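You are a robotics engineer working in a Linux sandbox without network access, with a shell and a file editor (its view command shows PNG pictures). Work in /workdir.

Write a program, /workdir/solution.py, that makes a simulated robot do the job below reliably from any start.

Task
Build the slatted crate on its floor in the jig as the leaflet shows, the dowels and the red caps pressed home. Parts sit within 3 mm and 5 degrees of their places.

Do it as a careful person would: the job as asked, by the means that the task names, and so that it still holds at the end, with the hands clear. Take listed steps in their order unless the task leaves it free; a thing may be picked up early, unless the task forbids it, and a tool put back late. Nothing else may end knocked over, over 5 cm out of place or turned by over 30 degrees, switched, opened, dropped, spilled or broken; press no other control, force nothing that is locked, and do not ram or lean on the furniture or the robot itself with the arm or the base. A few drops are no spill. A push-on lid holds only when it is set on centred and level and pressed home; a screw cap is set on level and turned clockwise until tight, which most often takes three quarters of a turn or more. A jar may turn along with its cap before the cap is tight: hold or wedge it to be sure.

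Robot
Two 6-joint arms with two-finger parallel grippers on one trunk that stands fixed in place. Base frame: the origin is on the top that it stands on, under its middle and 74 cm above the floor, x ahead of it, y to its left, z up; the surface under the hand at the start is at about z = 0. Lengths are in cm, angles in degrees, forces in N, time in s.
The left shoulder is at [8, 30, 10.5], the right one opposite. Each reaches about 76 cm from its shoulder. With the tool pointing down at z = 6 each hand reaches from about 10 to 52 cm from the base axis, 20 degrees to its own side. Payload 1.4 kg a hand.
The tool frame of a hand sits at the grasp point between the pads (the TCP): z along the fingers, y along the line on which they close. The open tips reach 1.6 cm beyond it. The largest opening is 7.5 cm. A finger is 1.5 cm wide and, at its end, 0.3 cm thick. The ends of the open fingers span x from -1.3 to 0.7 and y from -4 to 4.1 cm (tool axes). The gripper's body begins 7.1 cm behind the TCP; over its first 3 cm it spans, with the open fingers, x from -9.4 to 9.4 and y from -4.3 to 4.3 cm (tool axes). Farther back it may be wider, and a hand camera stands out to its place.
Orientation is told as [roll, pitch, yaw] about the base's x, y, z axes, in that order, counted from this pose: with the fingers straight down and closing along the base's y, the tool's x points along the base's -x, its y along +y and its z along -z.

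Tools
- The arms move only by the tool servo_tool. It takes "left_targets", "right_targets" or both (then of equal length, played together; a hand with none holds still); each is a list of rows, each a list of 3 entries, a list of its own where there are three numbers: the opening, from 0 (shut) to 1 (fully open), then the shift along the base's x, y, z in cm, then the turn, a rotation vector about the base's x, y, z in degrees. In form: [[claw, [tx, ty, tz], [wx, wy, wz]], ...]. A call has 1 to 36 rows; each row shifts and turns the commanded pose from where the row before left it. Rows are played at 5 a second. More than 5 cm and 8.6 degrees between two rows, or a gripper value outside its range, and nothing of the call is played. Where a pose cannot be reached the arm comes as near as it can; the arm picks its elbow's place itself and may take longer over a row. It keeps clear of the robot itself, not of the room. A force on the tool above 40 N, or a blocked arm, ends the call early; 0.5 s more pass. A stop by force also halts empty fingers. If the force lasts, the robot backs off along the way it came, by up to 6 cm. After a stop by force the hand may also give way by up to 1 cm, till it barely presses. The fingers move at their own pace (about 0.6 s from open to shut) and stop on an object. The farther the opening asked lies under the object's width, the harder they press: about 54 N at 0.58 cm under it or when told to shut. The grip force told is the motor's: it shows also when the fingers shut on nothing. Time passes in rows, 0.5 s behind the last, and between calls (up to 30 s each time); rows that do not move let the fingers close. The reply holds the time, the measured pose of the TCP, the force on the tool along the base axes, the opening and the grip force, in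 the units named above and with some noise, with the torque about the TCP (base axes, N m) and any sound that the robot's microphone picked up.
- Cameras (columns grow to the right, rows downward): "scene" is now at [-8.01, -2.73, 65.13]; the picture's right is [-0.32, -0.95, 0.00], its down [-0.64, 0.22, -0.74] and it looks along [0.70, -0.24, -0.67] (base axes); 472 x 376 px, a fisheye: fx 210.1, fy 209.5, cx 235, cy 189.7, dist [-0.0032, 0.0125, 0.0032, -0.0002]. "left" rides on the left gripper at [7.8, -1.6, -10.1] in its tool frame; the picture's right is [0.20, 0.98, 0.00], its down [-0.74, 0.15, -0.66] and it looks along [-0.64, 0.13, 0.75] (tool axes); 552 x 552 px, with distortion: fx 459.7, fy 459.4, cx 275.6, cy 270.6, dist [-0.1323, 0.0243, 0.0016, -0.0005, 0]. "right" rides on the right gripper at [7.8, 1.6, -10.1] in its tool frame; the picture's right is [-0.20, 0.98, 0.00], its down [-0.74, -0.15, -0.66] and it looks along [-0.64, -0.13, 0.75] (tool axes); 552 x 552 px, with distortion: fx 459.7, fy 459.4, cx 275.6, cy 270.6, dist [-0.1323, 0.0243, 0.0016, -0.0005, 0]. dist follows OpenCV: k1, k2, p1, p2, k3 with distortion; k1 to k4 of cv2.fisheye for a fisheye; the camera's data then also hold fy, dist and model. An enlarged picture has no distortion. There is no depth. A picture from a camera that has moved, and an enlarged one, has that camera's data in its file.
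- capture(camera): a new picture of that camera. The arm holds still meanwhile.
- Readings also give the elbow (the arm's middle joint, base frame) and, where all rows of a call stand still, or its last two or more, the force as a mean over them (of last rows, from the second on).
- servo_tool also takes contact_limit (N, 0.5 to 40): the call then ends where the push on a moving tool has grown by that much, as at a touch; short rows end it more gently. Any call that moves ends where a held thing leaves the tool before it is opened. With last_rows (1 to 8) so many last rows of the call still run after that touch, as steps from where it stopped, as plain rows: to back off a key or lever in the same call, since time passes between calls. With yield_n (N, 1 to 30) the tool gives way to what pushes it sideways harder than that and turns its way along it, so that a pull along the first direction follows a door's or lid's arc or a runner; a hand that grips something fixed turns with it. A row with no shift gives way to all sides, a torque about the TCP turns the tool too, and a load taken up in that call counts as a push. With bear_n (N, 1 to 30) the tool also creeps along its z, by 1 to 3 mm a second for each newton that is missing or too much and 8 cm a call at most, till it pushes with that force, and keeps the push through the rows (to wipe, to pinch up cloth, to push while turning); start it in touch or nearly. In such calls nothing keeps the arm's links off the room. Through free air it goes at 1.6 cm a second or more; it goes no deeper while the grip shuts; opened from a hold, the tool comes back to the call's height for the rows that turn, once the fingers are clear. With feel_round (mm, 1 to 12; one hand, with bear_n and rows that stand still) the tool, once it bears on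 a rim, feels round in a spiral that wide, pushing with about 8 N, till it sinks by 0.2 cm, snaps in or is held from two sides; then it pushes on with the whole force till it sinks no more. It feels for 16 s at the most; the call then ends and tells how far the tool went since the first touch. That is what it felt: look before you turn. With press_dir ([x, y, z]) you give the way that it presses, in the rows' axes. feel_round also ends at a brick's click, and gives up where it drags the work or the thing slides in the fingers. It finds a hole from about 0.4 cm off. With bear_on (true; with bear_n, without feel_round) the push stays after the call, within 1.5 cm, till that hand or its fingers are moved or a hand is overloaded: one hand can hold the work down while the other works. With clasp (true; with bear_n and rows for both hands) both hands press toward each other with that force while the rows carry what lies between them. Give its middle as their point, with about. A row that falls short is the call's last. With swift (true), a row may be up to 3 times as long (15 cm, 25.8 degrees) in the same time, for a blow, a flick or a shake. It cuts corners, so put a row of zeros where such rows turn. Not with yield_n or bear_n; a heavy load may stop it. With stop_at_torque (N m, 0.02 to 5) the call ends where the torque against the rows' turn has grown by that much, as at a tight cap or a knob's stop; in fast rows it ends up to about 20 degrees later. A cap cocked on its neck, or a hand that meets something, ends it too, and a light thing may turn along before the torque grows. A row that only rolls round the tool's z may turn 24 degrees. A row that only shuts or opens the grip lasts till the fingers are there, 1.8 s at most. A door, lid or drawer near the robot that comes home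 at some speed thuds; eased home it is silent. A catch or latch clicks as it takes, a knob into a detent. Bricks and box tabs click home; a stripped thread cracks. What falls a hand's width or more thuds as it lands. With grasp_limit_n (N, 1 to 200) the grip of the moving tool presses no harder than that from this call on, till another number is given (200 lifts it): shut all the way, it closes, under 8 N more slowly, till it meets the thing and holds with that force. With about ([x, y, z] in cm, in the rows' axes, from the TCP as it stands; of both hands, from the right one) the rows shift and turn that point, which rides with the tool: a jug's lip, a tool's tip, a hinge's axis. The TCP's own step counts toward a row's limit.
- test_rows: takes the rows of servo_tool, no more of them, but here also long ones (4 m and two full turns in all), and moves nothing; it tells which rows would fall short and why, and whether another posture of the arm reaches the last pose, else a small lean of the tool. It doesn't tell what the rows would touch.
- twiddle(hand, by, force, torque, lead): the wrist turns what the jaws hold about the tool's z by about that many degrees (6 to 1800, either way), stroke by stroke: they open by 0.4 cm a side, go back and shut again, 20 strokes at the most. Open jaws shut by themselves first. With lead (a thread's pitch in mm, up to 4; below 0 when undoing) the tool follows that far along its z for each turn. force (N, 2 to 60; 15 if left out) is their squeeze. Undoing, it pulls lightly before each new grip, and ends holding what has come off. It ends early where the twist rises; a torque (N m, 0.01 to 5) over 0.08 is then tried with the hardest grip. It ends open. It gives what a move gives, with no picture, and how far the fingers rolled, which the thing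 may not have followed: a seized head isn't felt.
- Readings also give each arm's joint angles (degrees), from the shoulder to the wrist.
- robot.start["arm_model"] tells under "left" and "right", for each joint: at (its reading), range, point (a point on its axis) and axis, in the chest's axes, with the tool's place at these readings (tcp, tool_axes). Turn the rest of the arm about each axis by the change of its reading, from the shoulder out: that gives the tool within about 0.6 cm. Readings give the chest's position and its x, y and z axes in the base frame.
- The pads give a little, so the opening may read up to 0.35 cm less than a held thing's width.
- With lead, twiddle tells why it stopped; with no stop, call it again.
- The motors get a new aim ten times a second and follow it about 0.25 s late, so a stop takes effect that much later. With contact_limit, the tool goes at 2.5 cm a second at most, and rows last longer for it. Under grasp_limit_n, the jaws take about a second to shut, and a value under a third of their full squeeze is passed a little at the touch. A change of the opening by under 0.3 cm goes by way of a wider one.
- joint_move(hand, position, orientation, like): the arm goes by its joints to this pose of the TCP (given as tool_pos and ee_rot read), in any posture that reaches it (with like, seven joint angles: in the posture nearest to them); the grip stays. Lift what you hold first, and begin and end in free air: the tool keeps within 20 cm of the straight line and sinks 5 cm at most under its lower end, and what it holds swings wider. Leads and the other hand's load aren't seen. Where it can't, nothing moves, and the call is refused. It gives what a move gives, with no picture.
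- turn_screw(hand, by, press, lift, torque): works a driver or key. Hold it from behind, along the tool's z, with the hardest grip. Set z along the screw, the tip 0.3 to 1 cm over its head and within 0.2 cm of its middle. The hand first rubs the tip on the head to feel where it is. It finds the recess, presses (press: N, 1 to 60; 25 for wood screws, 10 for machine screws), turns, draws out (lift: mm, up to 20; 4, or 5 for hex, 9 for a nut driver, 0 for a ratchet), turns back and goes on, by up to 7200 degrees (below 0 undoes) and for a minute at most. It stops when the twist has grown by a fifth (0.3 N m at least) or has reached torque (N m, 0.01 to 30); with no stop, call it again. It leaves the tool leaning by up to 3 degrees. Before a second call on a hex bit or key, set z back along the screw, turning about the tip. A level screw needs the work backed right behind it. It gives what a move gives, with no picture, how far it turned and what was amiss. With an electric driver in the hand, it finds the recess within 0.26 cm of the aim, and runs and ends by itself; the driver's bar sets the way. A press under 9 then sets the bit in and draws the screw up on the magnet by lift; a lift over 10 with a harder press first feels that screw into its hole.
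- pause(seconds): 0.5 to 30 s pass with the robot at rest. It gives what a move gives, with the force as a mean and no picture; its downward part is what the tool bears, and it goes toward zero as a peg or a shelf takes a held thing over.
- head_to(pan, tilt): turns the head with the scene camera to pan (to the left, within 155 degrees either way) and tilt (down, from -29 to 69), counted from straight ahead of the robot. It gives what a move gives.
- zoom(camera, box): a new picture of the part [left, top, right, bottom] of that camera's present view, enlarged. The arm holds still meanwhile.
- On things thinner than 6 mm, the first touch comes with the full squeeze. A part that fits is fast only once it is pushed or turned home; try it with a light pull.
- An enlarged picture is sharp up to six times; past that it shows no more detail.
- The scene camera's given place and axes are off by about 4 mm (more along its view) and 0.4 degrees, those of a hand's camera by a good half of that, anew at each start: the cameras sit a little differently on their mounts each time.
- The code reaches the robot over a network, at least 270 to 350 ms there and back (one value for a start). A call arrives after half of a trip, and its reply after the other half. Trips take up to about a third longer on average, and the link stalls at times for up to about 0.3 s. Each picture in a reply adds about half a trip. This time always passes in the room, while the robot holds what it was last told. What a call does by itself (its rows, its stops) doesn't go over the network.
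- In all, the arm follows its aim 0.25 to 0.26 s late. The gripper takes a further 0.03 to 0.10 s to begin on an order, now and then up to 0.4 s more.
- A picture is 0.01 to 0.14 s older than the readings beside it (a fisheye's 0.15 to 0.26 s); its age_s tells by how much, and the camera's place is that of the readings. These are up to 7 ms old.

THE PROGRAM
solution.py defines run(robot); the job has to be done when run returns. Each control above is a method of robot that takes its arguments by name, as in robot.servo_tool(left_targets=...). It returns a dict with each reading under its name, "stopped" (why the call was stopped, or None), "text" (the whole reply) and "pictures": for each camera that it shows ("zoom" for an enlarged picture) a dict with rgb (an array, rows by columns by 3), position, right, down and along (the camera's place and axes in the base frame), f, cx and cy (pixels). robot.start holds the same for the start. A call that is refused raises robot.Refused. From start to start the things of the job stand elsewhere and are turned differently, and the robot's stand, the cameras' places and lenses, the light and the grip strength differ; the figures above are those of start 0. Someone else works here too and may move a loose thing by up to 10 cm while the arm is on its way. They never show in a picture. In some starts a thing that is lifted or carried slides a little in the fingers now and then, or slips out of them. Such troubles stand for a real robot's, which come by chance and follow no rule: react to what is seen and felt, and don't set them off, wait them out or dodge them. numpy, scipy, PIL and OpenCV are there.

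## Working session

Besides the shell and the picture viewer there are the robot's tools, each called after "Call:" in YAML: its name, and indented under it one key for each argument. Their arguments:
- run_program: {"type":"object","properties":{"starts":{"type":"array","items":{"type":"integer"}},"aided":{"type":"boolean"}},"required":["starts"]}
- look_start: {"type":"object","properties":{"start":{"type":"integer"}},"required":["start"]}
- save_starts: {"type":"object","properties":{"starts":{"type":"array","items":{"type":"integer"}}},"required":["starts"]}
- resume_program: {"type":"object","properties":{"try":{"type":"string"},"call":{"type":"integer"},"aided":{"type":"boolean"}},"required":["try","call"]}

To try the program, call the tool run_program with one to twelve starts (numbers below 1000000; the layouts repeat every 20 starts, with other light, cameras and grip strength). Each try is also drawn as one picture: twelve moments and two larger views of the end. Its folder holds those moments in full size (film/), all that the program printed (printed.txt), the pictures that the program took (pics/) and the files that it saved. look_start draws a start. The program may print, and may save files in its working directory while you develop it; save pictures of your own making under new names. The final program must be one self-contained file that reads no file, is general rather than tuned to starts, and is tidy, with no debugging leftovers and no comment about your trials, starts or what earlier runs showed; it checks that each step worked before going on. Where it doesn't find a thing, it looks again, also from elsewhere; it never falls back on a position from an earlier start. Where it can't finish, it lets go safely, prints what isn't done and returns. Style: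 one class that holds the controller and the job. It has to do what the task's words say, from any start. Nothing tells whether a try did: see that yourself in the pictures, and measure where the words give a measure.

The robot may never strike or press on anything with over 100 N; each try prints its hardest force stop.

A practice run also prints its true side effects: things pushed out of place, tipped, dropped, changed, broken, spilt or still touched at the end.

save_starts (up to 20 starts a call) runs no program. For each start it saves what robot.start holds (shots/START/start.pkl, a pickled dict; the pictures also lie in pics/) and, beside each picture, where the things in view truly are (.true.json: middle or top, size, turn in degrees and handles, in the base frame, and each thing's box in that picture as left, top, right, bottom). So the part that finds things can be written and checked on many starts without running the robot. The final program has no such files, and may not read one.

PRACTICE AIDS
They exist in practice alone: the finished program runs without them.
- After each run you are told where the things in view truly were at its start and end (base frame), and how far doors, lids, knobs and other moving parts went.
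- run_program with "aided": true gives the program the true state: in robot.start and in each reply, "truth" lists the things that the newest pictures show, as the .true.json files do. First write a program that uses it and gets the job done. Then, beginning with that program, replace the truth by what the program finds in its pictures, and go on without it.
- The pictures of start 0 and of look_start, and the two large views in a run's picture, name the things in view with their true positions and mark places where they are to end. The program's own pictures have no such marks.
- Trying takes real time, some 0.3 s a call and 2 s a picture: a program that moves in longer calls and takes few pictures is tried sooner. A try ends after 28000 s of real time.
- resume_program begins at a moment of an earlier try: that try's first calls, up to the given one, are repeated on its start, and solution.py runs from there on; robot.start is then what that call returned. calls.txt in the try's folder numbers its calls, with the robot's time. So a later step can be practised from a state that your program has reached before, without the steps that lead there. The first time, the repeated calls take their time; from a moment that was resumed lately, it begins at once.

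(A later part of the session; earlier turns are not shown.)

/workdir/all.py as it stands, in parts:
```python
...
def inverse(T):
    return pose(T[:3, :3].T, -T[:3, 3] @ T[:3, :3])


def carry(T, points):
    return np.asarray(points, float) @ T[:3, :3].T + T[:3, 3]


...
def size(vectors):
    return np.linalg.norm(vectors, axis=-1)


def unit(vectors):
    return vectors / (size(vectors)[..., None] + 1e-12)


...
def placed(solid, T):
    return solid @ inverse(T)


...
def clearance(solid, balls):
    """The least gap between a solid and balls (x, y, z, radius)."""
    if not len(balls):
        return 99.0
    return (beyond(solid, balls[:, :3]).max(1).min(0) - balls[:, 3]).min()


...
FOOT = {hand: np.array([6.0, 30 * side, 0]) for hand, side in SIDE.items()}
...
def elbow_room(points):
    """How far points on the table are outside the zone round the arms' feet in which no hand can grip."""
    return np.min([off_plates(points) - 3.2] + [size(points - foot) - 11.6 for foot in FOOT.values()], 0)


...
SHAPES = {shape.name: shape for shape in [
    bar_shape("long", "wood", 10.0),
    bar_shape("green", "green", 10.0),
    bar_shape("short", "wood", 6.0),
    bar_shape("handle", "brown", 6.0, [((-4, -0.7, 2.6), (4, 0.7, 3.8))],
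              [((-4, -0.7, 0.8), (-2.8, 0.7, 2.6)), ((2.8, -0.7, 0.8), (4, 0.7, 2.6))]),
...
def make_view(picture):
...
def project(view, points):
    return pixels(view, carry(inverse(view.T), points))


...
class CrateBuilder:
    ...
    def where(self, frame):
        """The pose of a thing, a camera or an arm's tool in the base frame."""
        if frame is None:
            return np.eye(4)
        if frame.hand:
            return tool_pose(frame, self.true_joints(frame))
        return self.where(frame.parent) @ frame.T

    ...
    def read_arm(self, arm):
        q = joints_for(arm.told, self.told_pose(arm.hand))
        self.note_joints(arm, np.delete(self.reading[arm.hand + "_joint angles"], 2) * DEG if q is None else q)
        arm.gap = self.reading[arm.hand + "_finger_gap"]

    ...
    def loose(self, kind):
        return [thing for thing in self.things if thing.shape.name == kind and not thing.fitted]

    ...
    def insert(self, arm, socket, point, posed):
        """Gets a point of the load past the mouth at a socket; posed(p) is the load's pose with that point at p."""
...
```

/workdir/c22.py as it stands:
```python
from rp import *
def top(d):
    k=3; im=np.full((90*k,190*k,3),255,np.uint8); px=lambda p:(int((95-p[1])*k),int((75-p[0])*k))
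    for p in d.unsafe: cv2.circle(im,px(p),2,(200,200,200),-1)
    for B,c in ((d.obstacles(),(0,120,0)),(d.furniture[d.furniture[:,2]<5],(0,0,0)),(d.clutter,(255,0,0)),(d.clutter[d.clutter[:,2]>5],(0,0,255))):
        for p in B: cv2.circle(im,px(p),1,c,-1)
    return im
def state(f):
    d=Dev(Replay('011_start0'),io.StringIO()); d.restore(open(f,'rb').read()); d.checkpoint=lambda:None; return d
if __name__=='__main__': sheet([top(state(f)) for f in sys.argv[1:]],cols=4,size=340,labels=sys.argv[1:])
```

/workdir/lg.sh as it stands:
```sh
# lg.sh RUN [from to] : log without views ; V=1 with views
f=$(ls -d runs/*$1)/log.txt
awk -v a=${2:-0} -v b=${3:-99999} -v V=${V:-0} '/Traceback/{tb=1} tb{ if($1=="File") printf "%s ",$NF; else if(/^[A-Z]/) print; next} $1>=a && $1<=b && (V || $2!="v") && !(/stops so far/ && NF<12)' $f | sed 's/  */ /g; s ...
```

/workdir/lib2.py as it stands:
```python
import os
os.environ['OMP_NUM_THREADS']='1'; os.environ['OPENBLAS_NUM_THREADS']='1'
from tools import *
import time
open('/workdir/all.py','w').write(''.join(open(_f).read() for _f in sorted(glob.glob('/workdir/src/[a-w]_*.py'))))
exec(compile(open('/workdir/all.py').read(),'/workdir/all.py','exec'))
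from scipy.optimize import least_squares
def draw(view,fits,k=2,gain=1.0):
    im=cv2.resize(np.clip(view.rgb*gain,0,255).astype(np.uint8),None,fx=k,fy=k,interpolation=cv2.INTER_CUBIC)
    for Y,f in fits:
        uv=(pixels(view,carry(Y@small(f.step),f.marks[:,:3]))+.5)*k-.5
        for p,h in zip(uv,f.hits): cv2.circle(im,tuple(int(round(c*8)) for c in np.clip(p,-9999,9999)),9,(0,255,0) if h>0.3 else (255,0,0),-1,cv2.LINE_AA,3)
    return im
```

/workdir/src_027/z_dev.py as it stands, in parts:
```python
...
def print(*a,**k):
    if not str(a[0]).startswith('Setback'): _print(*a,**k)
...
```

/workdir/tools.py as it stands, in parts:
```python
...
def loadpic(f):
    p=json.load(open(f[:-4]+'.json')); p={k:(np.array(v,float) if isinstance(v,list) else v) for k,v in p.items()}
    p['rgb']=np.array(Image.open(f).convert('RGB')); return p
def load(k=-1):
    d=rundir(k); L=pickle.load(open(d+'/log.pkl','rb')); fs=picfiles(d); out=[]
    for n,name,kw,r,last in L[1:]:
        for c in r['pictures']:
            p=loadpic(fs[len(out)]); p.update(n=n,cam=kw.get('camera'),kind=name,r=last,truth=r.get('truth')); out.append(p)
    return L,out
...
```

View /workdir/v/a.png

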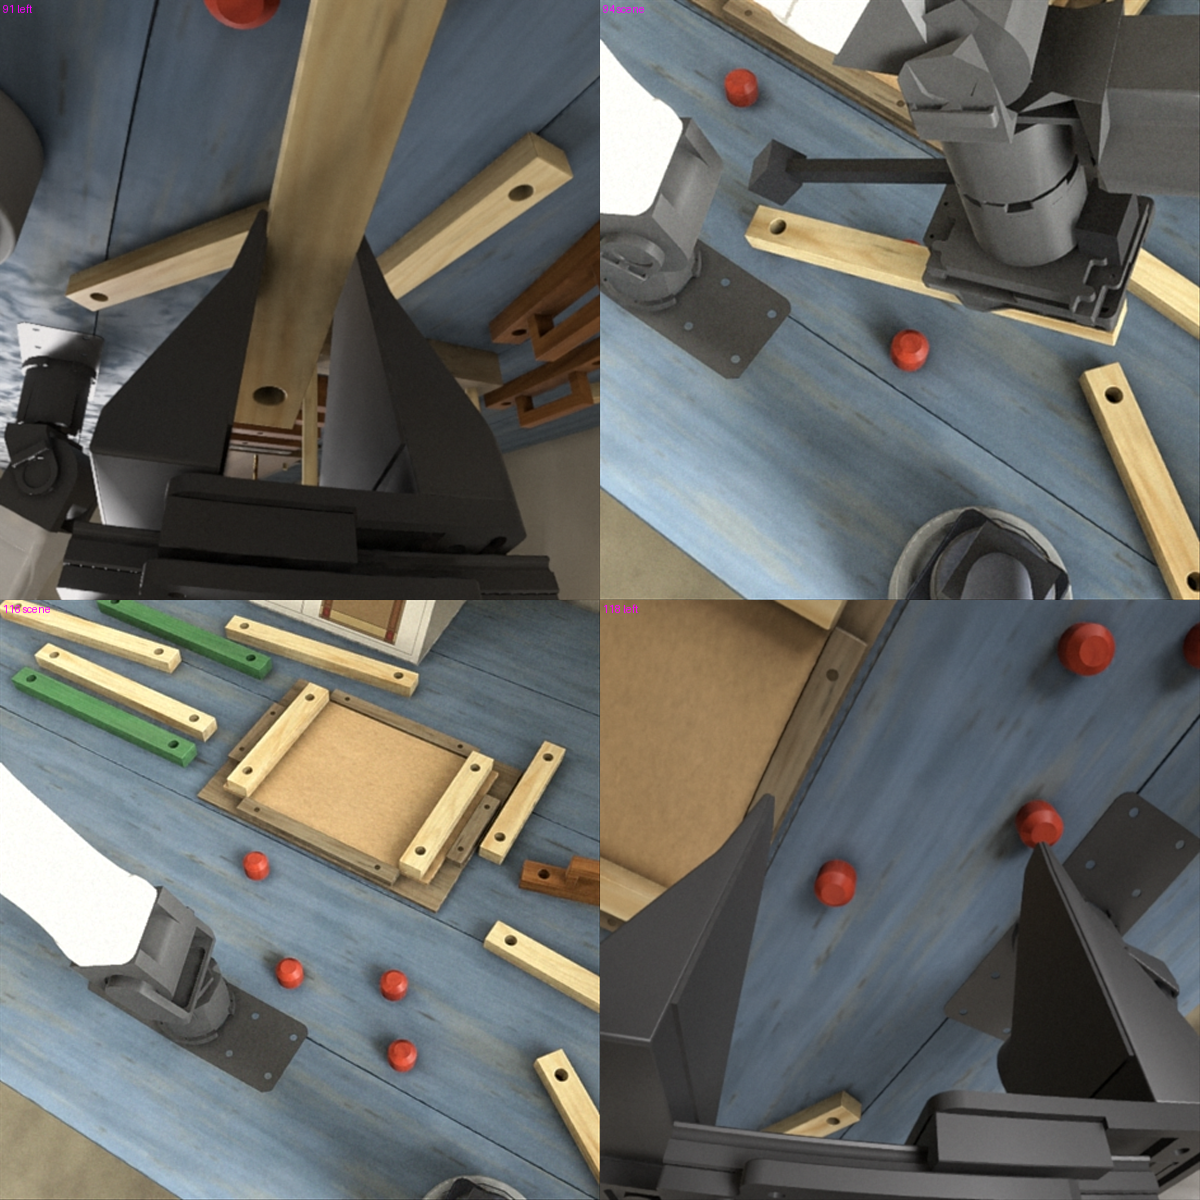

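```bash
cd /workdir; cat vv.py | head -12; cat > /tmp/t2.py <<'E'
import sys; sys.path.insert(0,'/workdir')
from vv import *
import glob,pickle
run='runs/027_start519'; V={v[0]:v for v in pickle.load(open(run+'/views.pkl','rb'))}; fs=sorted(glob.glob(run+'/pics/*.png'))
def ray(n,uv):
    view=make_view(loadpic(fs[V[n][1]])); H,W=view.rgb.shape[:2]; uv=np.array(uv,float)*W/600
    from scipy.optimize import least_squares
    f=lambda d: project(view,carry(view.T,np.r_[d,1]*30)[None])[0][:2].ravel()-uv if not isinstance(project(view,np.zeros((1,3))),tuple) else project(view,carry(view.T,np.r_[d,1]*30)[None])[0].ravel()[:2]-uv
    d=least_squares(f,[0,0]).x; return view.T[:3,3],unit(view.T[:3,:3]@np.r_[d,1])
for a,b in (((172,314),(535,210)),((135,359),(585,245)),((89,326),(536,294)),((126,282),(491,260))):
    R=[ray(94,a),ray(118,b)]; A=sum(np.eye(3)-np.outer(d,d) for p,d in R); B=sum((np.eye(3)-np.outer(d,d))@p for p,d in R); x=np.linalg.solve(A,B); print(x,[size(np.cross(x-p,d)) for p,d in R])
E
python /tmp/t2.py; grep -n "PLATE_HALF\|^FOOT" src/*.py
```

```text
# vv.py RUN n1 n2 ... [kind=cap] [half=70] [raw] : logged views with fitted marks
from lib2 import *
def vv(run,ns,kind=None,half=70,raw=False,cols=3,size=500,out='/workdir/v/a.png'):
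    d=rundir(run); V={v[0]:v for v in pickle.load(open(d+'/views.pkl','rb'))}; fs=picfiles(d); ims=[]
    for n in ns:
        _,k,c,F=V[n]; view=make_view(loadpic(fs[k])); H,W=view.rgb.shape[:2]
        c0=np.array([W/2,H/2]); h=max(W,H)/2
        if kind:
            C=[x for x in F if x[0]==kind]
            if C:
                P=[pixels(view,carry(x[1],x[2])).mean(0) for x in C]; c0=min(P,key=lambda p:size_(p-[W/2,H/2])); h=half
        z=size/(2*h); M=np.array([[z,0,size/2-z*c0[0]],[0,z,size/2-z*c0[1]]])
[32.15 12.3   7.07] [np.float64(6.470546424222826), np.float64(6.470546424223334)]
[31.15  8.29  8.1 ] [np.float64(5.909806884178532), np.float64(5.909806884179047)]
[28.71 11.93  9.54] [np.float64(6.102908290386234), np.float64(6.1029082903863445)]
[29.93 15.83  8.91] [np.float64(6.380410742845691), np.float64(6.38041074284578)]
src/a_geo.py:183:FOOT = {hand: np.array([6.0, 30 * side, 0]) for hand, side in SIDE.items()}
src/a_geo.py:184:PLATE_HALF = np.array([3.6, 10.0])
src/a_geo.py:343:    return np.min([size((np.abs(points - foot)[..., :2] - PLATE_HALF).clip(0)) for foot in FOOT.values()], 0)
src/k_model.py:4:FOOT_TILT = -1.0 * DEG
```

```bash
cd /workdir; cat c44.py | head -20; cat > c66.py <<'E'
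# where the slat's low end was at the bottom of each rake's descent, and how far it pivoted
from c44 import *
import re,glob
np.set_printoptions(precision=1,suppress=True,linewidth=200)
for run in sorted(glob.glob('runs/024*')+glob.glob('runs/027*')):
    txt=open(run+'/log.txt').read().split('\n'); L=pickle.load(open(run+'/log.pkl','rb')); V=pickle.load(open(run+'/views.pkl','rb'))
    for i,l in enumerate(txt):
        m=re.match(r'(\d+) rake \d+ t',l)
        if m: cp=int(m.group(1)); hand=[x for x in txt[i:] if ' pick ' in x][0].split()[2]
        m=re.match(r'(\d+)   rake \S+ \[([^\]]*)\]',l)
        if not m: continue
        n=int(m.group(1)); cap=np.array(m.group(2).split(),float); d=state(f'{run}/state{cp}.pkl'); arm=d.arms[hand]
        z=[x[0] for x in L[n:] if x[1]=='zoom'][0]
        def tool(k):
            d.reading=[x[3] for x in L[:k+1] if 'left_tool_pos' in x[3]][-1]; d.read_arm(arm); return d.where(arm)
        def held(vs):
            for v in vs:
                F=[f for f in v[3] if f[0] in('long','green') and f[4] and size(f[1][:3,3]-tool(v[0])[:3,3])<9 and f[1][2,3]>2]
                if F: return inverse(tool(v[0]))@F[-1][1]
        s=[x[0] for x in L[z:] if x[1]=='servo_tool'][0]
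        A=held([v for v in V if n<v[0]<s][::-1]); B=held([v for v in V if s<v[0]<s+9])
        if A is None: continue
        T=tool(s)@A; C=carry(T,np.array([(x,y,-.8) for x in(-12,12) for y in(-1.2,1.2)])); C=C[np.argsort(C[:,2])[:2]]
        sol=placed(SHAPES['long'].solid,T)
        o=''
        if B is not None: o=carry(tool(s)@B,SHAPES['long'].hull)[:,2].min().round(1)
        print(run[5:],n,hand,'cap',cap,'low corners rel foot',(C-FOOT['left' if cap[1]>0 else 'right']).round(1).tolist(),'gap to cap',round(clearance(sol,np.array([[*cap[:2],1.6,1.2]])),1),'low after',o,'F',L[s][3][hand+'_wrist_force'])
E
python c66.py
```

```text
from c22 import *
def at(d,run,n,L={}):
    if run not in L: r=rundir(run); L[run]=({e[0]:e for e in pickle.load(open(r+'/log.pkl','rb'))},{v[0]:v for v in pickle.load(open(r+'/views.pkl','rb'))},picfiles(r))
    log,V,fs=L[run]; d.n=n
    d.reading=next(log[m][3] for m in range(n,-1,-1) if 'left_tool_pos' in log[m][3])
    for a in d.arms.values(): d.read_arm(a)
    _,k,c,F=V[n]; d.truth=log[n][3].get('truth')
    return d.adopt(loadpic(fs[k]),d.head.camera if c=='scene' else d.arms[c].camera)
def loc(run,st,kind,ns):
    d=state(rundir(run)+f'/state{st}.pkl'); d.out=sys.stdout
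    for a in d.arms.values():
        if a.load: d.attach(a.load,None,d.where(a.load),0,0); a.load.missed=LOST; a.load=None
    t=[t for t in d.things if t.missed>=LOST][0]; last=d.where(t); d.forget(t); centre=last[:3,3]*[1,1,0]; views=[]
    cov=KDTree(np.r_[d.unsafe[:,:2],d.clutter[:,:2]])
    for n in ns:
        views.append(CrateBuilder.study(d,at(d,run,n))); t0=time.time(); G=d.guess_poses(kind,centre,18,views,cov)
        d.say('guesses',[(g[0][:3,3],len(g)) for g in G],round(time.time()-t0,1))
        if len(views)>1 and d.enter_best(kind,sum(G,[last]),views): d.say('OK',d.things[-1].T[:3,3],d.things[-1].T[2,:3]*57,[x['centre'] for x in d.truth if KIND.get(x['name'])==kind],round(time.time()-t0,1)); break
if __name__=='__main__':
    loc('018_start205',782,'long',[785,797,807]); loc('018_start218',492,'long',[498,501])
```

```bash
cd /workdir; python - <<'E'
s=open('c66.py').read()
s=s.replace("""                F=[f for f in v[3] if f[0] in('long','green') and f[4] and size(f[1][:3,3]-tool(v[0])[:3,3])<9 and f[1][2,3]>2]
                if F: return inverse(tool(v[0]))@F[-1][1]""","""                if v[2]!=hand: continue
                W=at(d,run[5:],v[0]).T; F=[W@f[1] for f in v[3] if f[0] in('long','green') and f[4]]; F=[T for T in F if size(T[:3,3]-tool(v[0])[:3,3])<12 and T[2,3]>2]
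                if F: return inverse(tool(v[0]))@F[-1]""")
open('c66.py','w').write(s)
E
python c66.py
```

```text
024_start408 89 left cap [10.8 19.   0. ] low corners rel foot [[5.3, -8.6, 0.3], [7.0, -6.9, 0.3]] gap to cap 0.9 low after 0.4 F [1.2, 0.9, 1.7]
024_start408 112 left cap [15.8 29.5  0. ] low corners rel foot [[7.4, 1.1, 0.3], [6.8, 3.4, 0.3]] gap to cap 1.0 low after 0.4 F [0.2, 1.0, 2.6]
024_start414 85 left cap [13.2 32.4  0. ] low corners rel foot [[6.6, -2.3, 0.3], [6.0, -0.0, 0.3]] gap to cap 0.8 low after 0.4 F [-0.2, -0.1, 1.0]
027_start501 91 left cap [11.8 20.8  0. ] low corners rel foot [[1.5, -10.2, 0.5], [3.6, -9.1, 0.5]] gap to cap 0.6 low after 3.6 F [4.4, -2.0, 4.6]
027_start501 125 left cap [11.8 20.7  1.6] low corners rel foot [[3.8, -9.1, 0.4], [6.2, -8.7, 0.6]] gap to cap -1.6 low after 1.8 F [7.7, -3.1, 5.7]
027_start501 154 left cap [11.9 20.9  0. ] low corners rel foot [[3.2, -10.4, 0.2], [5.4, -9.3, 0.3]] gap to cap -0.5 low after 1.7 F [6.6, -0.8, 6.6]
027_start501 188 left cap [13.1 22.5  1.6] low corners rel foot [[6.0, -5.1, 0.3], [6.7, -2.8, 0.3]] gap to cap 0.9 low after 0.4 F [0.5, 0.9, 0.2]
027_start503 85 left cap [  4.8 -17.8   0. ] low corners rel foot [[-1.0, 9.3, 0.4], [0.7, 7.6, 0.4]] gap to cap 1.0 low after -2.7 F [0.9, 9.3, 2.9]
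027_start503 161 left cap [  5.  -17.8   0. ] low corners rel foot [[2.6, 11.2, -0.7], [4.4, 9.6, -0.6]] gap to cap 2.0 low after 2.9 F [10.8, 13.8, 1.3]
027_start503 199 left cap [  4.8 -17.7   0. ] low corners rel foot [[3.3, 14.3, -8.9], [5.0, 12.6, -8.9]] gap to cap 7.3 low after 0.2 F [0.2, 1.0, 0.3]
027_start504 131 left cap [16.1 34.5  0. ] low corners rel foot [[7.4, 1.2, 2.9], [9.5, 2.4, 3.0]] gap to cap 0.4 low after 5.3 F [-1.8, 0.7, 9.9]
027_start504 161 left cap [16.1 34.6 -0.1] low corners rel foot [[8.1, 1.2, 1.2], [10.1, 2.4, 1.3]] gap to cap -0.1 low after 1.8 F [1.1, 2.8, 2.7]
027_start504 197 left cap [16.1 34.6 -0.1] low corners rel foot [[8.2, 2.9, 0.5], [5.9, 2.3, 0.5]] gap to cap 1.1 low after 0.6 F [-0.5, 0.9, 1.4]
027_start506 132 left cap [15.6 33.1  0. ] low corners rel foot [[4.9, 5.0, 0.3], [6.6, 3.3, 0.3]] gap to cap 1.0 low after 0.3 F [-1.7, -0.1, 0.3]
027_start509 88 left cap [13.9 28.1  0. ] low corners rel foot [[6.0, -4.2, 0.2], [6.0, -6.6, 0.2]] gap to cap 1.1 low after 0.3 F [-0.2, 0.9, 0.9]
027_start512 89 left cap [ 15.4 -23.6   0. ] low corners rel foot [[7.6, 4.4, 0.4], [5.2, 4.4, 0.5]] gap to cap 0.6 low after 0.4 F [-2.4, 6.3, -1.6]
027_start512 116 right cap [ 14.8 -36.9   0. ] low corners rel foot [[7.5, -2.4, 0.4], [7.5, -4.8, 0.4]] gap to cap 0.9 low after 0.4 F [0.2, -1.0, 1.4]
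027_start519 88 left cap [12.7 24.3  0. ] low corners rel foot [[3.7, -5.4, 0.1], [6.1, -4.9, 0.2]] gap to cap -0.7 low after 1.8 F [4.6, -3.0, 3.3]
027_start519 126 left cap [12.8 24.3  0.1] low corners rel foot [[3.8, -5.5, 0.1], [6.1, -4.9, 0.2]] gap to cap -0.7 low after 1.8 F [2.3, -3.0, 4.8]
027_start519 160 left cap [12.8 24.4  0.1] low corners rel foot [[3.8, -4.9, 0.3], [6.1, -4.3, 0.4]] gap to cap -0.8 low after 1.7 F [1.9, -1.4, 5.1]
027_start519 193 left cap [12.8 24.5  0. ] low corners rel foot [[3.7, -5.0, 0.3], [6.1, -4.5, 0.4]] gap to cap -0.6 low after 1.8 F [4.6, 0.4, 5.4]
027_start519 226 left cap [12.8 24.5  0. ] low corners rel foot [[3.8, -5.0, 0.3], [6.1, -4.5, 0.4]] gap to cap -0.7 low after 1.7 F [3.8, -2.6, 4.0]
027_start519 259 left cap [12.8 24.6  0. ] low corners rel foot [[3.8, -5.6, 0.2], [5.9, -4.5, 0.3]] gap to cap -0.8 low after 1.8 F [3.2, 0.2, 5.2]
027_start519 336 left cap [12.8 24.7  0. ] low corners rel foot [[4.0, -6.1, 0.0], [6.1, -5.0, 0.1]] gap to cap -0.7 low after 1.9 F [2.4, -0.4, 4.8]
```

```bash
cd /workdir; V=1 W=170 sh lg.sh 027_start501 108 118 | grep -v "would fall\|in reach";  V=1 W=170 sh lg.sh 027_start501 195 222 | grep -v "would fall\|in reach"; V=1 W=170 sh lg.sh 027_start501 1372 1390 | grep -v "in reach" | uniq | head; python - <<'E'
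from c22 import *
d=state('runs/027_start501/state1381.pkl')
for t in d.loose('cap'): print(t.T.round(2), elbow_room(t.T[:3,3]*[1,1,0]))
E
cat src/b_parts.py | sed -n 1,138p | grep -n -i "cap"; grep -n "def poses_along" -A32 src/d_map.py
```

```text
110 v 110 l g9:68 l10:76 l11:78 l12:63 l16:79 | d17[1,0,0] d18[1,0,0] d19[1,1,0] d20[1,1,0]
112 v 112 l f0:71 c14:24/17X42 | d17[1,0,0] d18[1,0,0] d19[1,1,0] d20[1,1,0]
112 locate cap [20.5 25.8 0. ]
115 v 115 s f0:76 s5:85 c6:83 c7:83 c8:82 g9:76 l10:79 l11:81 l12:80 g13:7X118 l15:67 | d16[1,0,0] d17[0,-1,0] d18[0,0,0] d19[0,0,0]
117 v 117 l l10:75 g13:4X45 | d16[1,0,0] d17[0,-1,0] d18[0,0,0] d19[0,0,0]
117 located cap 29.12534386935766 [11.8 20.7 1.6] [1. -0. -0.] [-0. 0. -1.] 0.08845861300223479
117 rake 60 t 232.6
117 pick left long [24. 56.8 0.8] cost 2.9 gap 4.4 at [-1.8 0. 1.2] pitch/roll [10.1 -0. ] q [-53. 20. 106. 47. 86. -30.]
196 v 196 l l14:64 g9:32X33 l10:73 l11:73 | l14[1,-1,-1] d15[0,0,0] d16[0,-1,0] d17[0,0,0] d18[0,0,0]
201 v 201 l l10:73 l11:76 l14:85 | d15[0,0,0] d16[0,-1,0] d17[0,0,0] d18[0,0,0]
203 v 203 l s5:80 c6:78 c8:63 c20:81 | d15[0,0,0] d16[0,-1,0] d17[0,0,0] d18[0,0,0]
203 fit [('dowel', [0], -1.6)] === t 462.0 real 537
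206 pick left dowel [23.9 -31.1 0.6] cost 2.7 gap 4.4 at [0. 0. 8.2] pitch/roll [53.6 -0.4] q [73. 49. 59. 19. 88. -0.]
208 v 208 l d16:73 | d15[0,0,0] d16[0,-1,0] d17[0,0,0] d18[0,0,0]
210 v 210 l | d15[0,0,0] d16[0,-1,0] d17[0,0,0] d18[0,0,0]
220 v 220 s g9:72 l11:72 l12:79 | d15[0,1,-1] d16[0,-1,0] d17[0,0,0] d18[0,0,0]
1373 v 1373 l c7:77 f0:70 h1:27X39 s4:60 s5:60 g9:64 l10:46 l11:52 l12:62 g18:47 l20:18X33 | d14[0,0,-1] d15[0,0,0] d16[0,1,-1] d17[0,0,0]
1375 v 1374 r f0:67 h1:17X99 s4:65 s5:65 c6:68 g9:36X25 l10:56 l11:55 l20:7X43 | d14[0,1,-1] d15[0,0,0] d16[0,1,-1] d17[0,1,0]
1375 v 1375 s f0:65 h1:26X27 h2:61 s3:33X17 s4:71 s5:63 g9:60 l10:61 l11:67 l12:68 s13:59 g18:56 l20:12X48 | d14[0,1,-1] d15[0,-1,0] d16[0,0,-1] d17[0,1,0]
1375 v load [np.float64(0.81), None]
1375 upright [0.5 0.2]
1379 v 1379 s f0:68 h1:59/30 h2:48 s3:32X17 s4:65 s5:61 c6:38X17 g9:58 l10:59 l11:69 l12:62 s13:59 d16:69 g18:58 l20:20X66 | d14[1,1,-1] d15[2,0,0] d16[0,0,-1] d17[0,1,0]
1380 v 1380 l h1:31X56 s4:60 c6:24X33 g9:61 l10:48 l12:62 g18:48 l20:15X37 | d14[1,1,-1] d15[2,0,0] d16[0,0,-1] d17[0,1,0]
1381 v 1381 r f0:66 h1:15X119 h2:9X13 s4:54 s5:57 c6:70 g9:35X25 l10:53 l11:54 l20:6X43 | d14[1,1,-1] d15[1,0,0] d16[0,0,-1] d17[0,1,0]
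1381 home 0 [np.float64(0.7), np.float64(0.63), False] [1.9 0.8 -0.1] [2.2 1. 0.2]
1381 fit [('cap', [3], 9.6)] === t 2340.0 real 6002
[[-0.91  0.42 -0.02 11.07]
 [ 0.42  0.91  0.01 14.82]
 [ 0.03 -0.   -1.    1.57]
 [ 0.    0.    0.    1.  ]] 2.1889278323659482
4:# its four holes, level with their mouths. Dowels and caps have theirs at the foot.
8:CAP_HEIGHT, CAP_RADIUS, CAP_DEPTH = 2.1, 1.2, 1.2
23:    steps += [("cap", [socket], DOWEL_TOP, DOWEL_TOP - CAP_DEPTH) for socket in range(len(SOCKETS))]
89:    round_shape("cap", "red", [(0, CAP_RADIUS), (1.5, CAP_RADIUS), (CAP_HEIGHT, 0.6)]),
266:def poses_along(shape, middle, axis):
267-    """The ways in which a part may lie with its length along this axis."""
268-    slope = hinge(2, heading(axis), middle) @ hinge(1, -math.asin(axis[2]))
269-    if shape.name == "cap":
270-        ways = [hinge(2, k * 45 * DEG, middle) @ hinge(1, 90 * DEG) for k in range(8)]
271-        return [T @ pose(p=-0.9 * EZ) for T in [pose(p=middle), hinge(0, math.pi, middle)] + ways]
272-    if shape.name == "dowel":
273-        return [slope @ hinge(1, 90 * DEG) @ pose(p=-DOWEL_LENGTH / 2 * EZ)]
274-    rolls = (0, -30, 30, -65, 65, -95, 95) if shape.name == "handle" else (0, -30, 30, -60, 60, 90)
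275-    return [slope @ hinge(0, roll * DEG) for roll in rolls]
276-
277-
278-def tidied(shape, T):
279-    """Of the poses in which a part looks the same, the most upright one; flat on the table if it is nearly so."""
280-    if T[2, 2] < 0 and shape.name not in ("handle", "cap"):
281-        T = turned_over(shape, T)
282-    if not shape.reach:
283-        T = T @ hinge(2, heading(T[2, :2]))
284-    up = max((*T[:3, :3].T, *-T[:3, :3].T), key=lambda axis: axis[2])
285-    flat = pose(turn(np.cross(up, EZ)) @ T[:3, :3], T[:3, 3])
286-    flat = shifted(flat, -carry(flat, shape.hull)[:, 2].min() * EZ)
287-    return flat if np.abs(carry(flat - T, shape.hull)).max() < 0.35 else T
288-
```

```bash
cd /workdir; cat src/m_look.py; grep -n "def attach" -B2 -A40 src/k_model.py | cut -d- -f2-; cat runs/0[12]*/printed.txt | grep slipped | sort | uniq -c
```

```text
    # ------------------------------------------------------------ looking

    def adopt(self, picture, camera):
        view = make_view(picture)
        view.camera = camera
        if camera is self.head.camera:
            self.head.T = view.told
        else:
            arm = camera.parent
            self.note_joints(arm, joints_for(arm.told, view.told @ inverse(CAMERA_MOUNT[arm.hand])))
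        view.T, view.screen = self.where(camera), self.robot_screen(camera)
        view.fits = []  #DEV
        return view

    def hand_view(self, arm):
        return self.adopt(self.ask("capture", camera=arm.hand)["pictures"][arm.hand], arm.camera)

    def turn_head(self, pan, tilt):
        self.ask("head_to", pan=float(np.clip(pan / DEG, -100, 100)), tilt=float(np.clip(tilt / DEG, 30, 66)))
        self.head.wide_view = make_view(self.ask("capture", camera="scene")["pictures"]["scene"])

    def zoom(self, direction, half):
        """An enlarged picture of the scene camera: this many pixels each way round a direction."""
        wide = self.head.wide_view
        centre = pixels(wide, direction @ wide.told[:3, :3])
        centre = np.clip(centre, half, np.array(wide.rgb.shape[1::-1]) - half)
        reply = self.ask("zoom", camera="scene", box=[int(edge) for edge in np.r_[centre - half, centre + half]])
        return self.adopt(reply["pictures"]["zoom"], self.head.camera)

    def scene_view(self, point, radius):
        """An enlarged picture of what lies within a radius of a point."""
        line = point - self.head.wide_view.told[:3, 3]
        if unit(line) @ self.head.wide_view.told[:3, 2] < math.cos(25 * DEG):
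            self.turn_head(heading(line), math.asin(-unit(line)[2]))
            line = point - self.head.wide_view.told[:3, 3]
        return self.zoom(line, int(np.clip(self.head.wide_view.focal[0] * radius / size(line), 40, 90)))

    def study(self, view, *done):
        """Corrects the model by all other things in a picture, and notes loose ones that aren't in their place."""
        for thing in self.things:
            if not any(thing is other for other in done):
                seen = self.sight(view, thing, 0.35)
                if seen is not None and thing.parent is None and not thing.fitted:
                    thing.missed = 0 if seen else thing.missed + 1
                    if thing.missed == 2:
                        self.loosen_lying(thing, 0.4, 2 * DEG)
        view.T = self.where(view.camera)
        return view

    def viewpoint(self, arm, points, distances, elevations, crosswise=None):
        """Joint angles from which a hand's camera has a good view of some points, best across a given heading."""
        hand, other, target = arm.hand, self.arms[OTHER[arm.hand]], points.mean(0)
        links = body_poses(other, self.true_joints(other))
        balls = np.r_[self.obstacles(), arm_balls(other, links) + [0, 0, 0, 3]]
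        if other.load:
            balls = np.r_[balls, carry_balls(self.where(other.load), other.load.shape.balls) + [0, 0, 0, 3]]
        screen = np.concatenate([arm_solid(links), placed(gripper(other.hand, round(other.gap, 1)).solid, links[6])])
        now, options = self.true_joints(arm), []
        mounts = [hinge(2, spin) @ hinge(0, -11 * DEG) @ inverse(CAMERA_MOUNT[hand]) for spin in np.arange(12) * 30 * DEG]
        for azimuth, elevation in itertools.product(np.arange(24) * 15 * DEG, np.array(elevations) * DEG):
            frame = hinge(2, azimuth, target) @ hinge(1, math.pi / 2 + elevation)
            for distance, mount in itertools.product(distances, mounts):
                options.append(joints_for(arm, shifted(frame, -distance * frame[:3, 2]) @ mount))
        options = [now] + [q for q in options if q is not None and joint_room(arm, q) > 4 * DEG and q[1] > -40 * DEG
                           and abs(q[4] - math.pi / 2) < 55 * DEG and q[1:4].sum() > 115 * DEG]

        def first_cost(q):
            line = target - carry(tool_pose(arm, q), CAMERA_MOUNT[hand][:3, 3])
            along = 0 if crosswise is None else abs(math.cos(heading(line) - crosswise))
            return size(line) / 25 + along + min(size((q - now) * JOINT_REACH) / 4, 0.4) + size(q - now) / 10

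        best, least = None, np.inf
        for cost, q in sorted(((first_cost(q), q) for q in options), key=lambda entry: entry[0]):
            if cost >= least:
                break
            tool = tool_pose(arm, q)
            camera = tool @ CAMERA_MOUNT[hand]
            rays = carry(inverse(camera), points)
            own = np.r_[placed(gripper(hand, FULL_GAP).solid[:-2], tool), arm_solid(body_poses(arm, q))[:2]]
            shown = (np.abs(rays[:, :2]).max(1) < 0.58 * rays[:, 2]) & ~hidden(np.r_[screen, own], camera[:3, 3], points, 0.3)
            cost += 3 * (1 - shown.mean())
            if shown.mean() > 0.4 and cost < least and self.room(arm, q, FULL_GAP, balls) > 2:
                best, least = q, cost
        return best

    def post(self, arm, points, distances=(22, 30, 40), elevations=(35, 50, 65), crosswise=None):
        """Takes an empty hand to where its camera sees the points. False if there is no such place."""
        q = self.viewpoint(arm, points, distances, elevations, crosswise)
        stations = None if q is None else self.route(arm, q, FULL_GAP, 1.6, 25)
        if stations is not None and (size(q - stations[0]) > 1e-6 or arm.opening < FULL_GAP):
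            self.go_along(arm, stations, FULL_GAP)
        return stations is not None

    # ------------------------------------------------------------ finding the parts

    def loose(self, kind):
        return [thing for thing in self.things if thing.shape.name == kind and not thing.fitted]

    def wanting(self):
        """The kinds of which fewer are known than the crate takes."""
        known, needed = [thing.shape.name for thing in self.things], [place.kind for place in leaflet()]
        return {kind for kind in needed if known.count(kind) < needed.count(kind)}

    def sweep(self, side):
        """Enlarged pictures of the table to the left (1), ahead (0) or to the right (-1)."""
        self.turn_head(55 * side * DEG, 52 * DEG)
        tiles = [(45 * side, 40), (75 * side, 40), (40 * side, 64), (80 * side, 62)]
        tiles = tiles if side else [(-15, 40), (15, 40), (0, 64)]
        return [self.zoom((hinge(2, pan * DEG) @ hinge(1, tilt * DEG))[:3, 0], 55) for pan, tilt in tiles]

    def survey(self):
        """Finds the floor, the rack and the loose parts, and calibrates cameras and arms on them."""
        for hand, arm in self.arms.items():
            self.sight_fingers(self.hand_view(arm), arm)
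            T = self.where(arm)
            self.glide(arm, aimed(T[:3, 3] + 11 * EZ, heading(T[:3, 3] - FOOT[hand]), 30 * DEG), 1.5, learn=0)
            self.persist(self.park, arm)
        views = [view for side in (0, 1, -1) for view in self.sweep(side)]
        self.head.camera.table = table_tint(views)
        self.find_floor(views)
        for view in views:
            self.take_stock(view)
        for hand, arm in self.arms.items():
            self.persist(self.travel, arm, TURNED_IN)
            for view in self.sweep(SIDE[hand]):
                self.take_stock(view)
            self.persist(self.calibrate, arm)
            self.persist(self.park, arm)
        self.persist(self.find_rack)
        self.persist(self.search, [])
        self.chart_surroundings()
        self.album, self.chart = [], None

    def find_floor(self, views):
        """Enters the crate's floor, and places the scene camera by seeing it with the head turned either way."""
        for y in (0, 25, -25, 50, -50):
            chart = new_chart()
            for view in views:
                add_to_chart(chart, view)
            T = chart_floor(chart)
            if T is not None:
                self.floor = self.new_thing("floor", T, (1.5, 1.5, 0.02), (0.002, 0.002, 2 * DEG))
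                if self.sight(self.scene_view(T[:3, 3], 20), self.floor, 0.5):
                    break
                self.forget(self.floor)
            views = [self.scene_view(np.array([35, y, FLOOR_TOP]), 30)]
        else:
            raise RuntimeError("the crate's floor is nowhere to be seen")
        self.floor.fitted = True
        centre = self.floor.T[:3, 3]
        for aside in (-45 * DEG, 45 * DEG):
            self.turn_head(heading(centre + 13 * EX) + aside, 55 * DEG)
            self.study(self.zoom(centre - self.head.wide_view.told[:3, 3], 55))

    def calibrate(self, arm):
        """Looks at the table from postures that differ in every joint, then at the floor if that showed too little."""
        views = []

        def look():
            views.append(self.hand_view(arm))
            self.sight_fingers(views[-1], arm)
            arm.camera.table = table_tint(views)
            if self.register(views[-1]) or sum(view.camera is arm.camera for view in self.album) > 1:
                self.take_stock(views[-1])

        for swing, out, height, yaw, pitch in CALIBRATION_POSES:
            swing, yaw = -SIDE[arm.hand] * DEG * np.array([swing, swing + yaw])
            T = aimed(carry(hinge(2, swing, FOOT[arm.hand]), (out, 0, height)), yaw, pitch * DEG)
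            self.travel(arm, within_stops(arm, joints_for(arm, T), 7 * DEG))
            look()
        for crosswise in np.array([90, 0, 45, 135]) * DEG:
            if sum(view.camera is arm.camera for view in self.album) > 2:
                return
            if self.post(arm, self.on_floor(SOCKETS), crosswise=crosswise):
                look()
        raise RuntimeError(f"the {arm.hand} hand's camera doesn't show the parts")

    def take_stock(self, view):
        """Studies a picture, keeps it, and enters the wanted parts that it shows."""
        self.album.append(self.study(view))
        if self.wanting() - {"dowel"}:
            add_to_chart(self.chart, view, [self.solids(0.0)])
            camera = view.T
            for kind, T in chart_bars(self.chart) + chart_caps(self.chart):
                self.try_part(view, kind, T, camera)

    def try_part(self, view, kind, T, camera):
        """Enters a wanted part that seems to lie at T to a camera at that pose, if its outline fits there."""
        if kind in self.wanting() and clearance(self.solids(0.0), carry_balls(T, SHAPES[kind].balls)) > -0.9:
            thing = self.new_thing(kind, T, 0, 0)
            self.loosen(thing, (3, 3, 0.01), (0.001, 0.001, 10 * DEG), axes=T[:3, :3].T)
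            self.pin(thing, view.camera, inverse(camera) @ T, 0.4, 2.5 * DEG)
            if not self.sight(view, thing, 0.5):
                self.forget(thing)

    def find_rack(self):
        """Enters the dowels, once a hand sees all four from the side where the pictures suggest a row of rods."""
        chart = new_chart()
        for view in self.album:
            add_rods(chart, view)
        for attempt in range(6):
            T = chart_rack(chart)
            if T is None:
                break
            feet = carry(T, np.outer(RACK_HOLES, EX) + RACK_FOOT * EZ)
            arm = self.nearest_arms(T[:3, 3])[attempt % 3 // 2]
            self.park(self.arms[OTHER[arm.hand]])
            if not self.post(arm, np.r_[feet + 4 * EZ, feet + 13 * EZ], (28, 36), (25, 35, 45),
                             heading(T[:3, 0]) + attempt * (-1) ** attempt * 15 * DEG):
                continue
            view = self.hand_view(arm)
            self.take_stock(view)
            add_rods(chart, view)
            rack = self.new_frame(None, chart_rack(chart), (0.7, 0.7, 0.02), (0, 0, 5 * DEG))
            dowels = [self.new_thing("dowel", pose(p=(x, 0, RACK_FOOT)), (0.05, 0.05, 0), (0.02, 0.02, 0), rack)
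                      for x in RACK_HOLES]
            if sum(bool(self.sight(view, dowel, 0.45)) for dowel in dowels) > 2:
                self.study(self.scene_view(T[:3, 3] + 7 * EZ, 16))
                self.add_fixture(rack.T, [RACK_BOX])
                return
            for frame in (*reversed(dowels), rack):
                self.forget(frame)
        raise RuntimeError("the dowels are nowhere to be seen")

    def add_fixture(self, T, boxes):
        self.fixtures += [placed(block(*box), T) for box in boxes]
        self.furniture = np.concatenate([self.furniture] + [carry_balls(T, box_balls(*box)) for box in boxes])

    def nearest_arms(self, point):
        return sorted(self.arms.values(), key=lambda arm: size(point - FOOT[arm.hand]))

    def search(self, looked):
        """Looks with the hands for what is still wanted: at stray holes and where no picture has shown the table."""
        chart, charted, centre = new_chart(), 0, self.floor.T[:3, 3]
        spots = lattice((-4, -80, 1), (64, 80, 1), 4)
        for _ in range(5):
            if not self.wanting():
                return
            for view in self.album[charted:]:
                add_to_chart(chart, view, [self.solids(0.2)])
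            charted = len(self.album)
            around = spots[:, None] + lattice((-4, -4, 0), (4, 4, 0), 2)
            tints = read_chart(chart.tint, around)
            known = KDTree(self.obstacles()[:-len(self.clutter), :2]).query(around[..., :2])[0] < 2.5
            worth = 6 * np.clip(read_chart(cv2.dilate(chart.holes, disc(3)), spots) - 0.72, 0, 1)
            worth += (np.isnan(tints[..., 0]) & ~known).mean(1) - size(spots - centre) / 60
            worth -= sum(3 * (size(spots - spot) < 10) for spot in (*looked, *FOOT.values(), centre))
            looked.append(spots[worth.argmax()])
            for arm in self.nearest_arms(looked[-1]):
                self.park(self.arms[OTHER[arm.hand]])
                if self.post(arm, looked[-1] + lattice((-12, -12, 0), (12, 12, 0), 4), (30, 37, 45), (45, 60, 75)):
                    self.take_stock(self.hand_view(arm))
                    break
        if self.wanting():
            raise RuntimeError("parts are missing: " + ", ".join(sorted(self.wanting())))

    def chart_surroundings(self):
        """Notes what else stands on the table, and where there is bare table to put a part down."""
        self.add_fixture(self.floor.T, JIG_BOXES)
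        chart = new_chart()
        for view in sorted(self.album, key=lambda view: view.camera is self.head.camera):
            add_to_chart(chart, view, [self.solids(0.3)])
        balls = chart_clutter(chart)
        parts = np.concatenate([carry(self.where(thing), thing.shape.balls[:, :3]) for thing in self.things])
        near = KDTree(np.r_[parts[:, :2], self.furniture[:, :2]])
        self.clutter = np.r_[balls[(near.query(balls[:, :2])[0] > 2.3) & (balls[:, 0] > -6)],
                             chart_backdrop(chart, self.floor.T[0, 3] + 15)]
        spots = lattice((-4, -90, 0), (66, 90, 0), 1.0)
        tints = read_chart(chart.barest, spots)
        bare = has_colour(tints, "table") | (near.query(spots[:, :2])[0] < 3.5)
        bare |= np.isnan(tints[:, 0]) & (elbow_room(spots) < 10) & (spots[:, 0] > 2)
        self.unsafe = spots[~ndimage.binary_closing(bare.reshape(71, -1), iterations=2).ravel()]

        self.covariance[frame.at, frame.at] += root @ root.T

112:    def attach(self, thing, parent, T, shift, angle):
        """From now on the thing rides with this parent, from the pose T in the base frame."""
        thing.parent, thing.T = parent, inverse(self.where(parent)) @ T
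        self.loosen(thing, shift, angle, anew=True, axes=T[:3, :3].T)

    def error_map(self, arm, q, sense):
        """How an arm's part of the state adds to its joint readings."""
        links = link_poses(arm, q)
        weight = levers(arm, links, carry(links[6], (-3, 0, -10)))
        return np.c_[np.eye(6), np.diag(weight), np.diag(sense), np.eye(6)]

    def true_joints(self, arm):
        return arm.q + self.error_map(arm, arm.q, arm.sense) @ self.state[arm.at]

    def where(self, frame):
        """The pose of a thing, a camera or an arm's tool in the base frame."""
        if frame is None:
            return np.eye(4)
        if frame.hand:
            return tool_pose(frame, self.true_joints(frame))
        return self.where(frame.parent) @ frame.T

    def sensitivity(self, frame):
        """How that pose moves with each number of the state."""
        W = np.zeros((6, len(self.state)))
        while frame is not None:
            if frame.hand:
                twists = joint_twists(frame, link_poses(frame, self.true_joints(frame)))
                W[:, frame.at] = twists @ self.error_map(frame, frame.q, frame.sense)
            else:
                W[:, frame.at] = twist_map(self.where(frame))
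            frame = frame.parent
        return W

    def relation(self, frame, origin):
        """A frame's pose as seen from another, its sensitivity to the state, and its covariance."""
        T = self.where(frame)
        H = twist_map(inverse(T)) @ (self.sensitivity(frame) - self.sensitivity(origin))
        return inverse(self.where(origin)) @ T, H, H @ self.covariance @ H.T

    def correct(self, fit, H):
      1 A cap part slipped from the left hand.
      1 A dowel slipped from the left hand.
      3 A long part slipped from the left hand.
      4 A long slat slipped from the left hand.
```

```bash
cd /workdir; sed -n '/def loosen(/,/^    def attach/p' src/k_model.py; sed -n '/def correct(/,$p' src/k_model.py; V=1 W=200 sh lg.sh 027_start506 76 126 | grep -v "would fall\|in reach" | cut -d'|' -f1
```

```text
    def loosen(self, frame, shift, angle, anew=False, axes=np.eye(3), pivot=ORIGIN):
        """Admits that a frame may have moved this much; anew, it forgets what was known of it."""
        if anew:
            self.covariance[frame.at], self.covariance[:, frame.at] = 0, 0
        root = twist_map(pose(axes, pivot)) * np.r_[shift * np.ones(3), angle * np.ones(3)]
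        self.covariance[frame.at, frame.at] += root @ root.T

    def attach(self, thing, parent, T, shift, angle):
    def correct(self, fit, H):
        basis, triangle = np.linalg.qr(fit.rows)
        spread = triangle @ H @ self.covariance
        gain = np.linalg.solve(spread @ (triangle @ H).T + np.eye(len(spread)), spread).T
        self.state += gain @ (basis.T @ fit.target)
        self.covariance -= gain @ spread
        self.covariance = (self.covariance + self.covariance.T) / 2
        for frame in self.frames:
            frame.T = frame.T @ small(self.state[frame.at])
            self.state[frame.at] = 0

    def pin(self, frame, origin, T, shift, angle):
        """Corrects the model by a frame's pose T as seen from another, known within this shift and angle."""
        Y, H, _ = self.relation(frame, origin)
        rows = np.diag(1 / np.r_[shift * np.ones(3), angle * np.ones(3)])
        self.correct(Record(rows=rows, target=rows @ as_step(inverse(Y) @ T)), H)

    def tie(self, thing, point, dowel):
        """Corrects the model by a dowel running through this point of a thing."""
        Y, H, _ = self.relation(thing, dowel)
        rows = Y[:2, :3] @ np.c_[np.eye(3), np.cross(point, np.eye(3))] / HOLE_PLAY
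        self.correct(Record(rows=rows, target=-carry(Y, point)[:2] / HOLE_PLAY), H)

    def note_joints(self, arm, q):
        """Takes new joint readings; the farther the arm went, the less its last wobble tells.

        `sense` tells where each motor stands within its gear's play, from -1 to 1.
        """
        play = np.maximum(-self.state[arm.at][12:18], 0.06 * DEG)
        sense = np.clip(arm.sense + (q - arm.q) / play, -1, 1)
        keep = math.exp(-size(q - arm.q) / (25 * DEG))
        wobble = slice(arm.at.stop - 6, arm.at.stop)
        self.state[wobble] *= keep
        self.covariance[wobble] *= keep
        self.covariance[:, wobble] *= keep
        shaken = 0.2 * np.minimum(play, size(q - arm.q)) * (1 + np.abs(sense - arm.sense) / 2)
        self.covariance[wobble, wobble] += np.diag((1 - keep ** 2) * WOBBLE_SPREAD ** 2 + shaken ** 2)
        arm.q, arm.sense = q, sense
        arm.offset = self.true_joints(arm) - q

    def told_pose(self, hand):
        R = Rotation.from_euler("xyz", self.reading[hand + "_ee_rot"], degrees=True).as_matrix()
        return pose(R, self.reading[hand + "_tool_pos"]) @ POINT_DOWN

    def robot_screen(self, camera):
        """The arms as a solid, grown enough to cover all that they may hide from this camera."""
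        pieces = []
        for hand, arm in self.arms.items():
            links = body_poses(arm, self.true_joints(arm))
            hand_solid = placed(gripper(hand, round(arm.gap, 1)).solid, links[6])
            if camera is arm.camera:
                pieces += [grown(hand_solid[:-2], 0.12), grown(arm_solid(links), 0.8)]
            else:
                pieces += [grown(hand_solid, 0.25), grown(arm_solid(links), 0.8)]
        return np.concatenate(pieces)

    def attend(self, view):
        """Turns to a picture, and frees what was worked out from the last one."""
        if view.camera is self.head.camera:
            self.head.T = view.told
        if view.cache is not self.cache:
            self.cache.clear()
            self.cache = view.cache

    def solids(self, margin, without=None):
        things = [placed(thing.shape.solid, self.where(thing)) for thing in self.things if thing is not without]
        return grown(np.concatenate(things + self.fixtures), margin)

    def sight(self, view, thing, need=0.25):
        """Corrects the model by what a picture shows of a thing.

        Returns the fit if it was seen, False if it is missing, None if the picture can't tell.
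        """
        self.attend(view)
        Y, H, covariance = self.relation(thing, view.camera)
        if not in_frame(view, pixels(view, carry(Y, thing.shape.balls[::5, :3]))).any():
            return None
        screen = placed(np.r_[view.screen, self.solids(0.11, thing)], inverse(self.where(view.camera)))

        def marks_at(Y):
            eye = inverse(Y)[:3, 3]
            marks = shown_marks(view, Y, outline(thing.shape, eye, view.focal[0]), screen)
            return marks[~hidden(thing.shape.solid, eye, marks[:, :3], -0.03)] if thing.shape.edges else marks

        fit = fit_outline(view, Y, covariance, marks_at)
        if fit is None:
            return None
        seen = fit.support > need + 2 / len(fit.marks) and fit.surprise < 30
        seen = seen and (thing.fitted or ends_agree(thing.shape, fit))
        if seen:
            self.correct(fit, H)
            self.update_view(view)
        view.fits.append((thing, Y, Record(step=fit.step, marks=fit.marks[:, :3].astype(np.float16), hits=fit.hits.astype(np.float16), support=fit.support, surprise=fit.surprise), seen))  #DEV
        in_hand = thing.parent is view.camera.parent
        return fit if seen else False if len(fit.marks) > 28 or in_hand else None

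    def update_view(self, view):
        T = self.where(view.camera)
        if view.camera.parent.hand:
            view.screen = placed(view.screen, T @ inverse(view.T))
        view.T = T

    def register(self, view):
        """Places a camera roughly, by all things in its picture at once. False if they don't fit."""
        self.attend(view)
        Y, H, covariance = self.relation(self.floor, view.camera)

        def marks_at(Y):
            lines = []
            for thing in self.things:
                T = inverse(self.floor.T) @ self.where(thing)
                lines += [np.c_[carry(T, line[:, :3]), line[:, 3:] @ T[:3, :3].T]
                          for line in outline(thing.shape, inverse(Y @ T)[:3, 3], view.focal[0])]
            return shown_marks(view, Y, lines, placed(view.screen, inverse(view.T)))

        fit = fit_outline(view, Y, covariance, marks_at)
        if fit is None or fit.support < 0.5 or len(fit.marks) < 80:
            return False
        self.correct(Record(rows=fit.rows / 12, target=fit.target / 12), H)
        self.update_view(view)
        return True

    def sight_fingers(self, view, arm):
        """Places a hand's camera by the tips of its open fingers."""
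        Y, H, covariance = self.relation(arm, arm.camera)
        fit = fit_outline(view, Y, covariance, lambda Y: shown_marks(view, Y, finger_outline(), view.screen[:0]))
        if fit.support > 0.4:
            self.correct(fit, H)
            view.T = self.where(view.camera)
            view.screen = self.robot_screen(view.camera)

76 v 76 r f0:60 s1:74 s2:77 h3:73 c4:81 s5:77 s7:64 l9:74 g10:67 l11:57 l12:72 
77 v 77 s s1:78 h3:67 s7:81 d16:65 d17:65 d18:62 d19:56 
80 v 80 l g10:81 l11:81 l12:80 g13:79 
84 v 84 r g13:79 c14:82 c15:85 
88 v 88 l f0:90 l11:83 g13:77 c14:66 c15:81 
90 v 90 l h6:82 s7:76 c8:61 d19:71 
92 v 92 l f0:90 l9:85 g10:77 l11:82 
92 SETBACK parts are missing: long @ search
94 v 94 l f0:72 s1:81 h6:83 c14:83 
96 v 96 l f0:76 s1:84 s2:82 c4:85 s5:82 l9:80 g10:74 g13:56 
98 v 98 l f0:71 s5:80 l9:80 g10:78 l11:81 g13:81 
101 v 101 r 
104 v 104 r f0:49 h6:75 c8:36X44 l12:59 g13:55 c14:62 c15:0X23 
104 SETBACK parts are missing: long @ search
109 v 109 r f0:67 h6:72 c8:84 l9:80 g10:73 l12:59 g13:75 c14:83 c15:82 
113 v 113 l f0:78 s1:82 s2:81 h3:79 c4:77 s5:82 h6:52 s7:84 d16:78 d17:76 d18:80 d19:82 
115 v 115 l f0:80 s2:77 s5:82 l9:83 g10:79 l11:84 l12:84 g13:76 c15:80 
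117 v 117 l f0:81 s1:89 s2:83 h3:76 c4:76 s5:82 l9:81 
119 v 119 l f0:73 s1:81 s2:79 h3:69 c4:83 h6:79 s7:84 c8:75 c14:86 d16:84 
119 SETBACK parts are missing: long @ search
121 v 121 l f0:82 s2:82 h3:78 c4:75 s5:88 d16:81 
124 v 124 l f0:89 l11:82 l12:81 g13:74 c15:87 
124 rake 60 t 332.1
124 pick left long [13.5 50.8 0.8] cost 4.5 gap 4.4 at [1.9 0. 1.2] pitch/roll [3. 0.] q [-73. 4. 124. 49. 91. 12.]
126 v 126 l g13:78 
```

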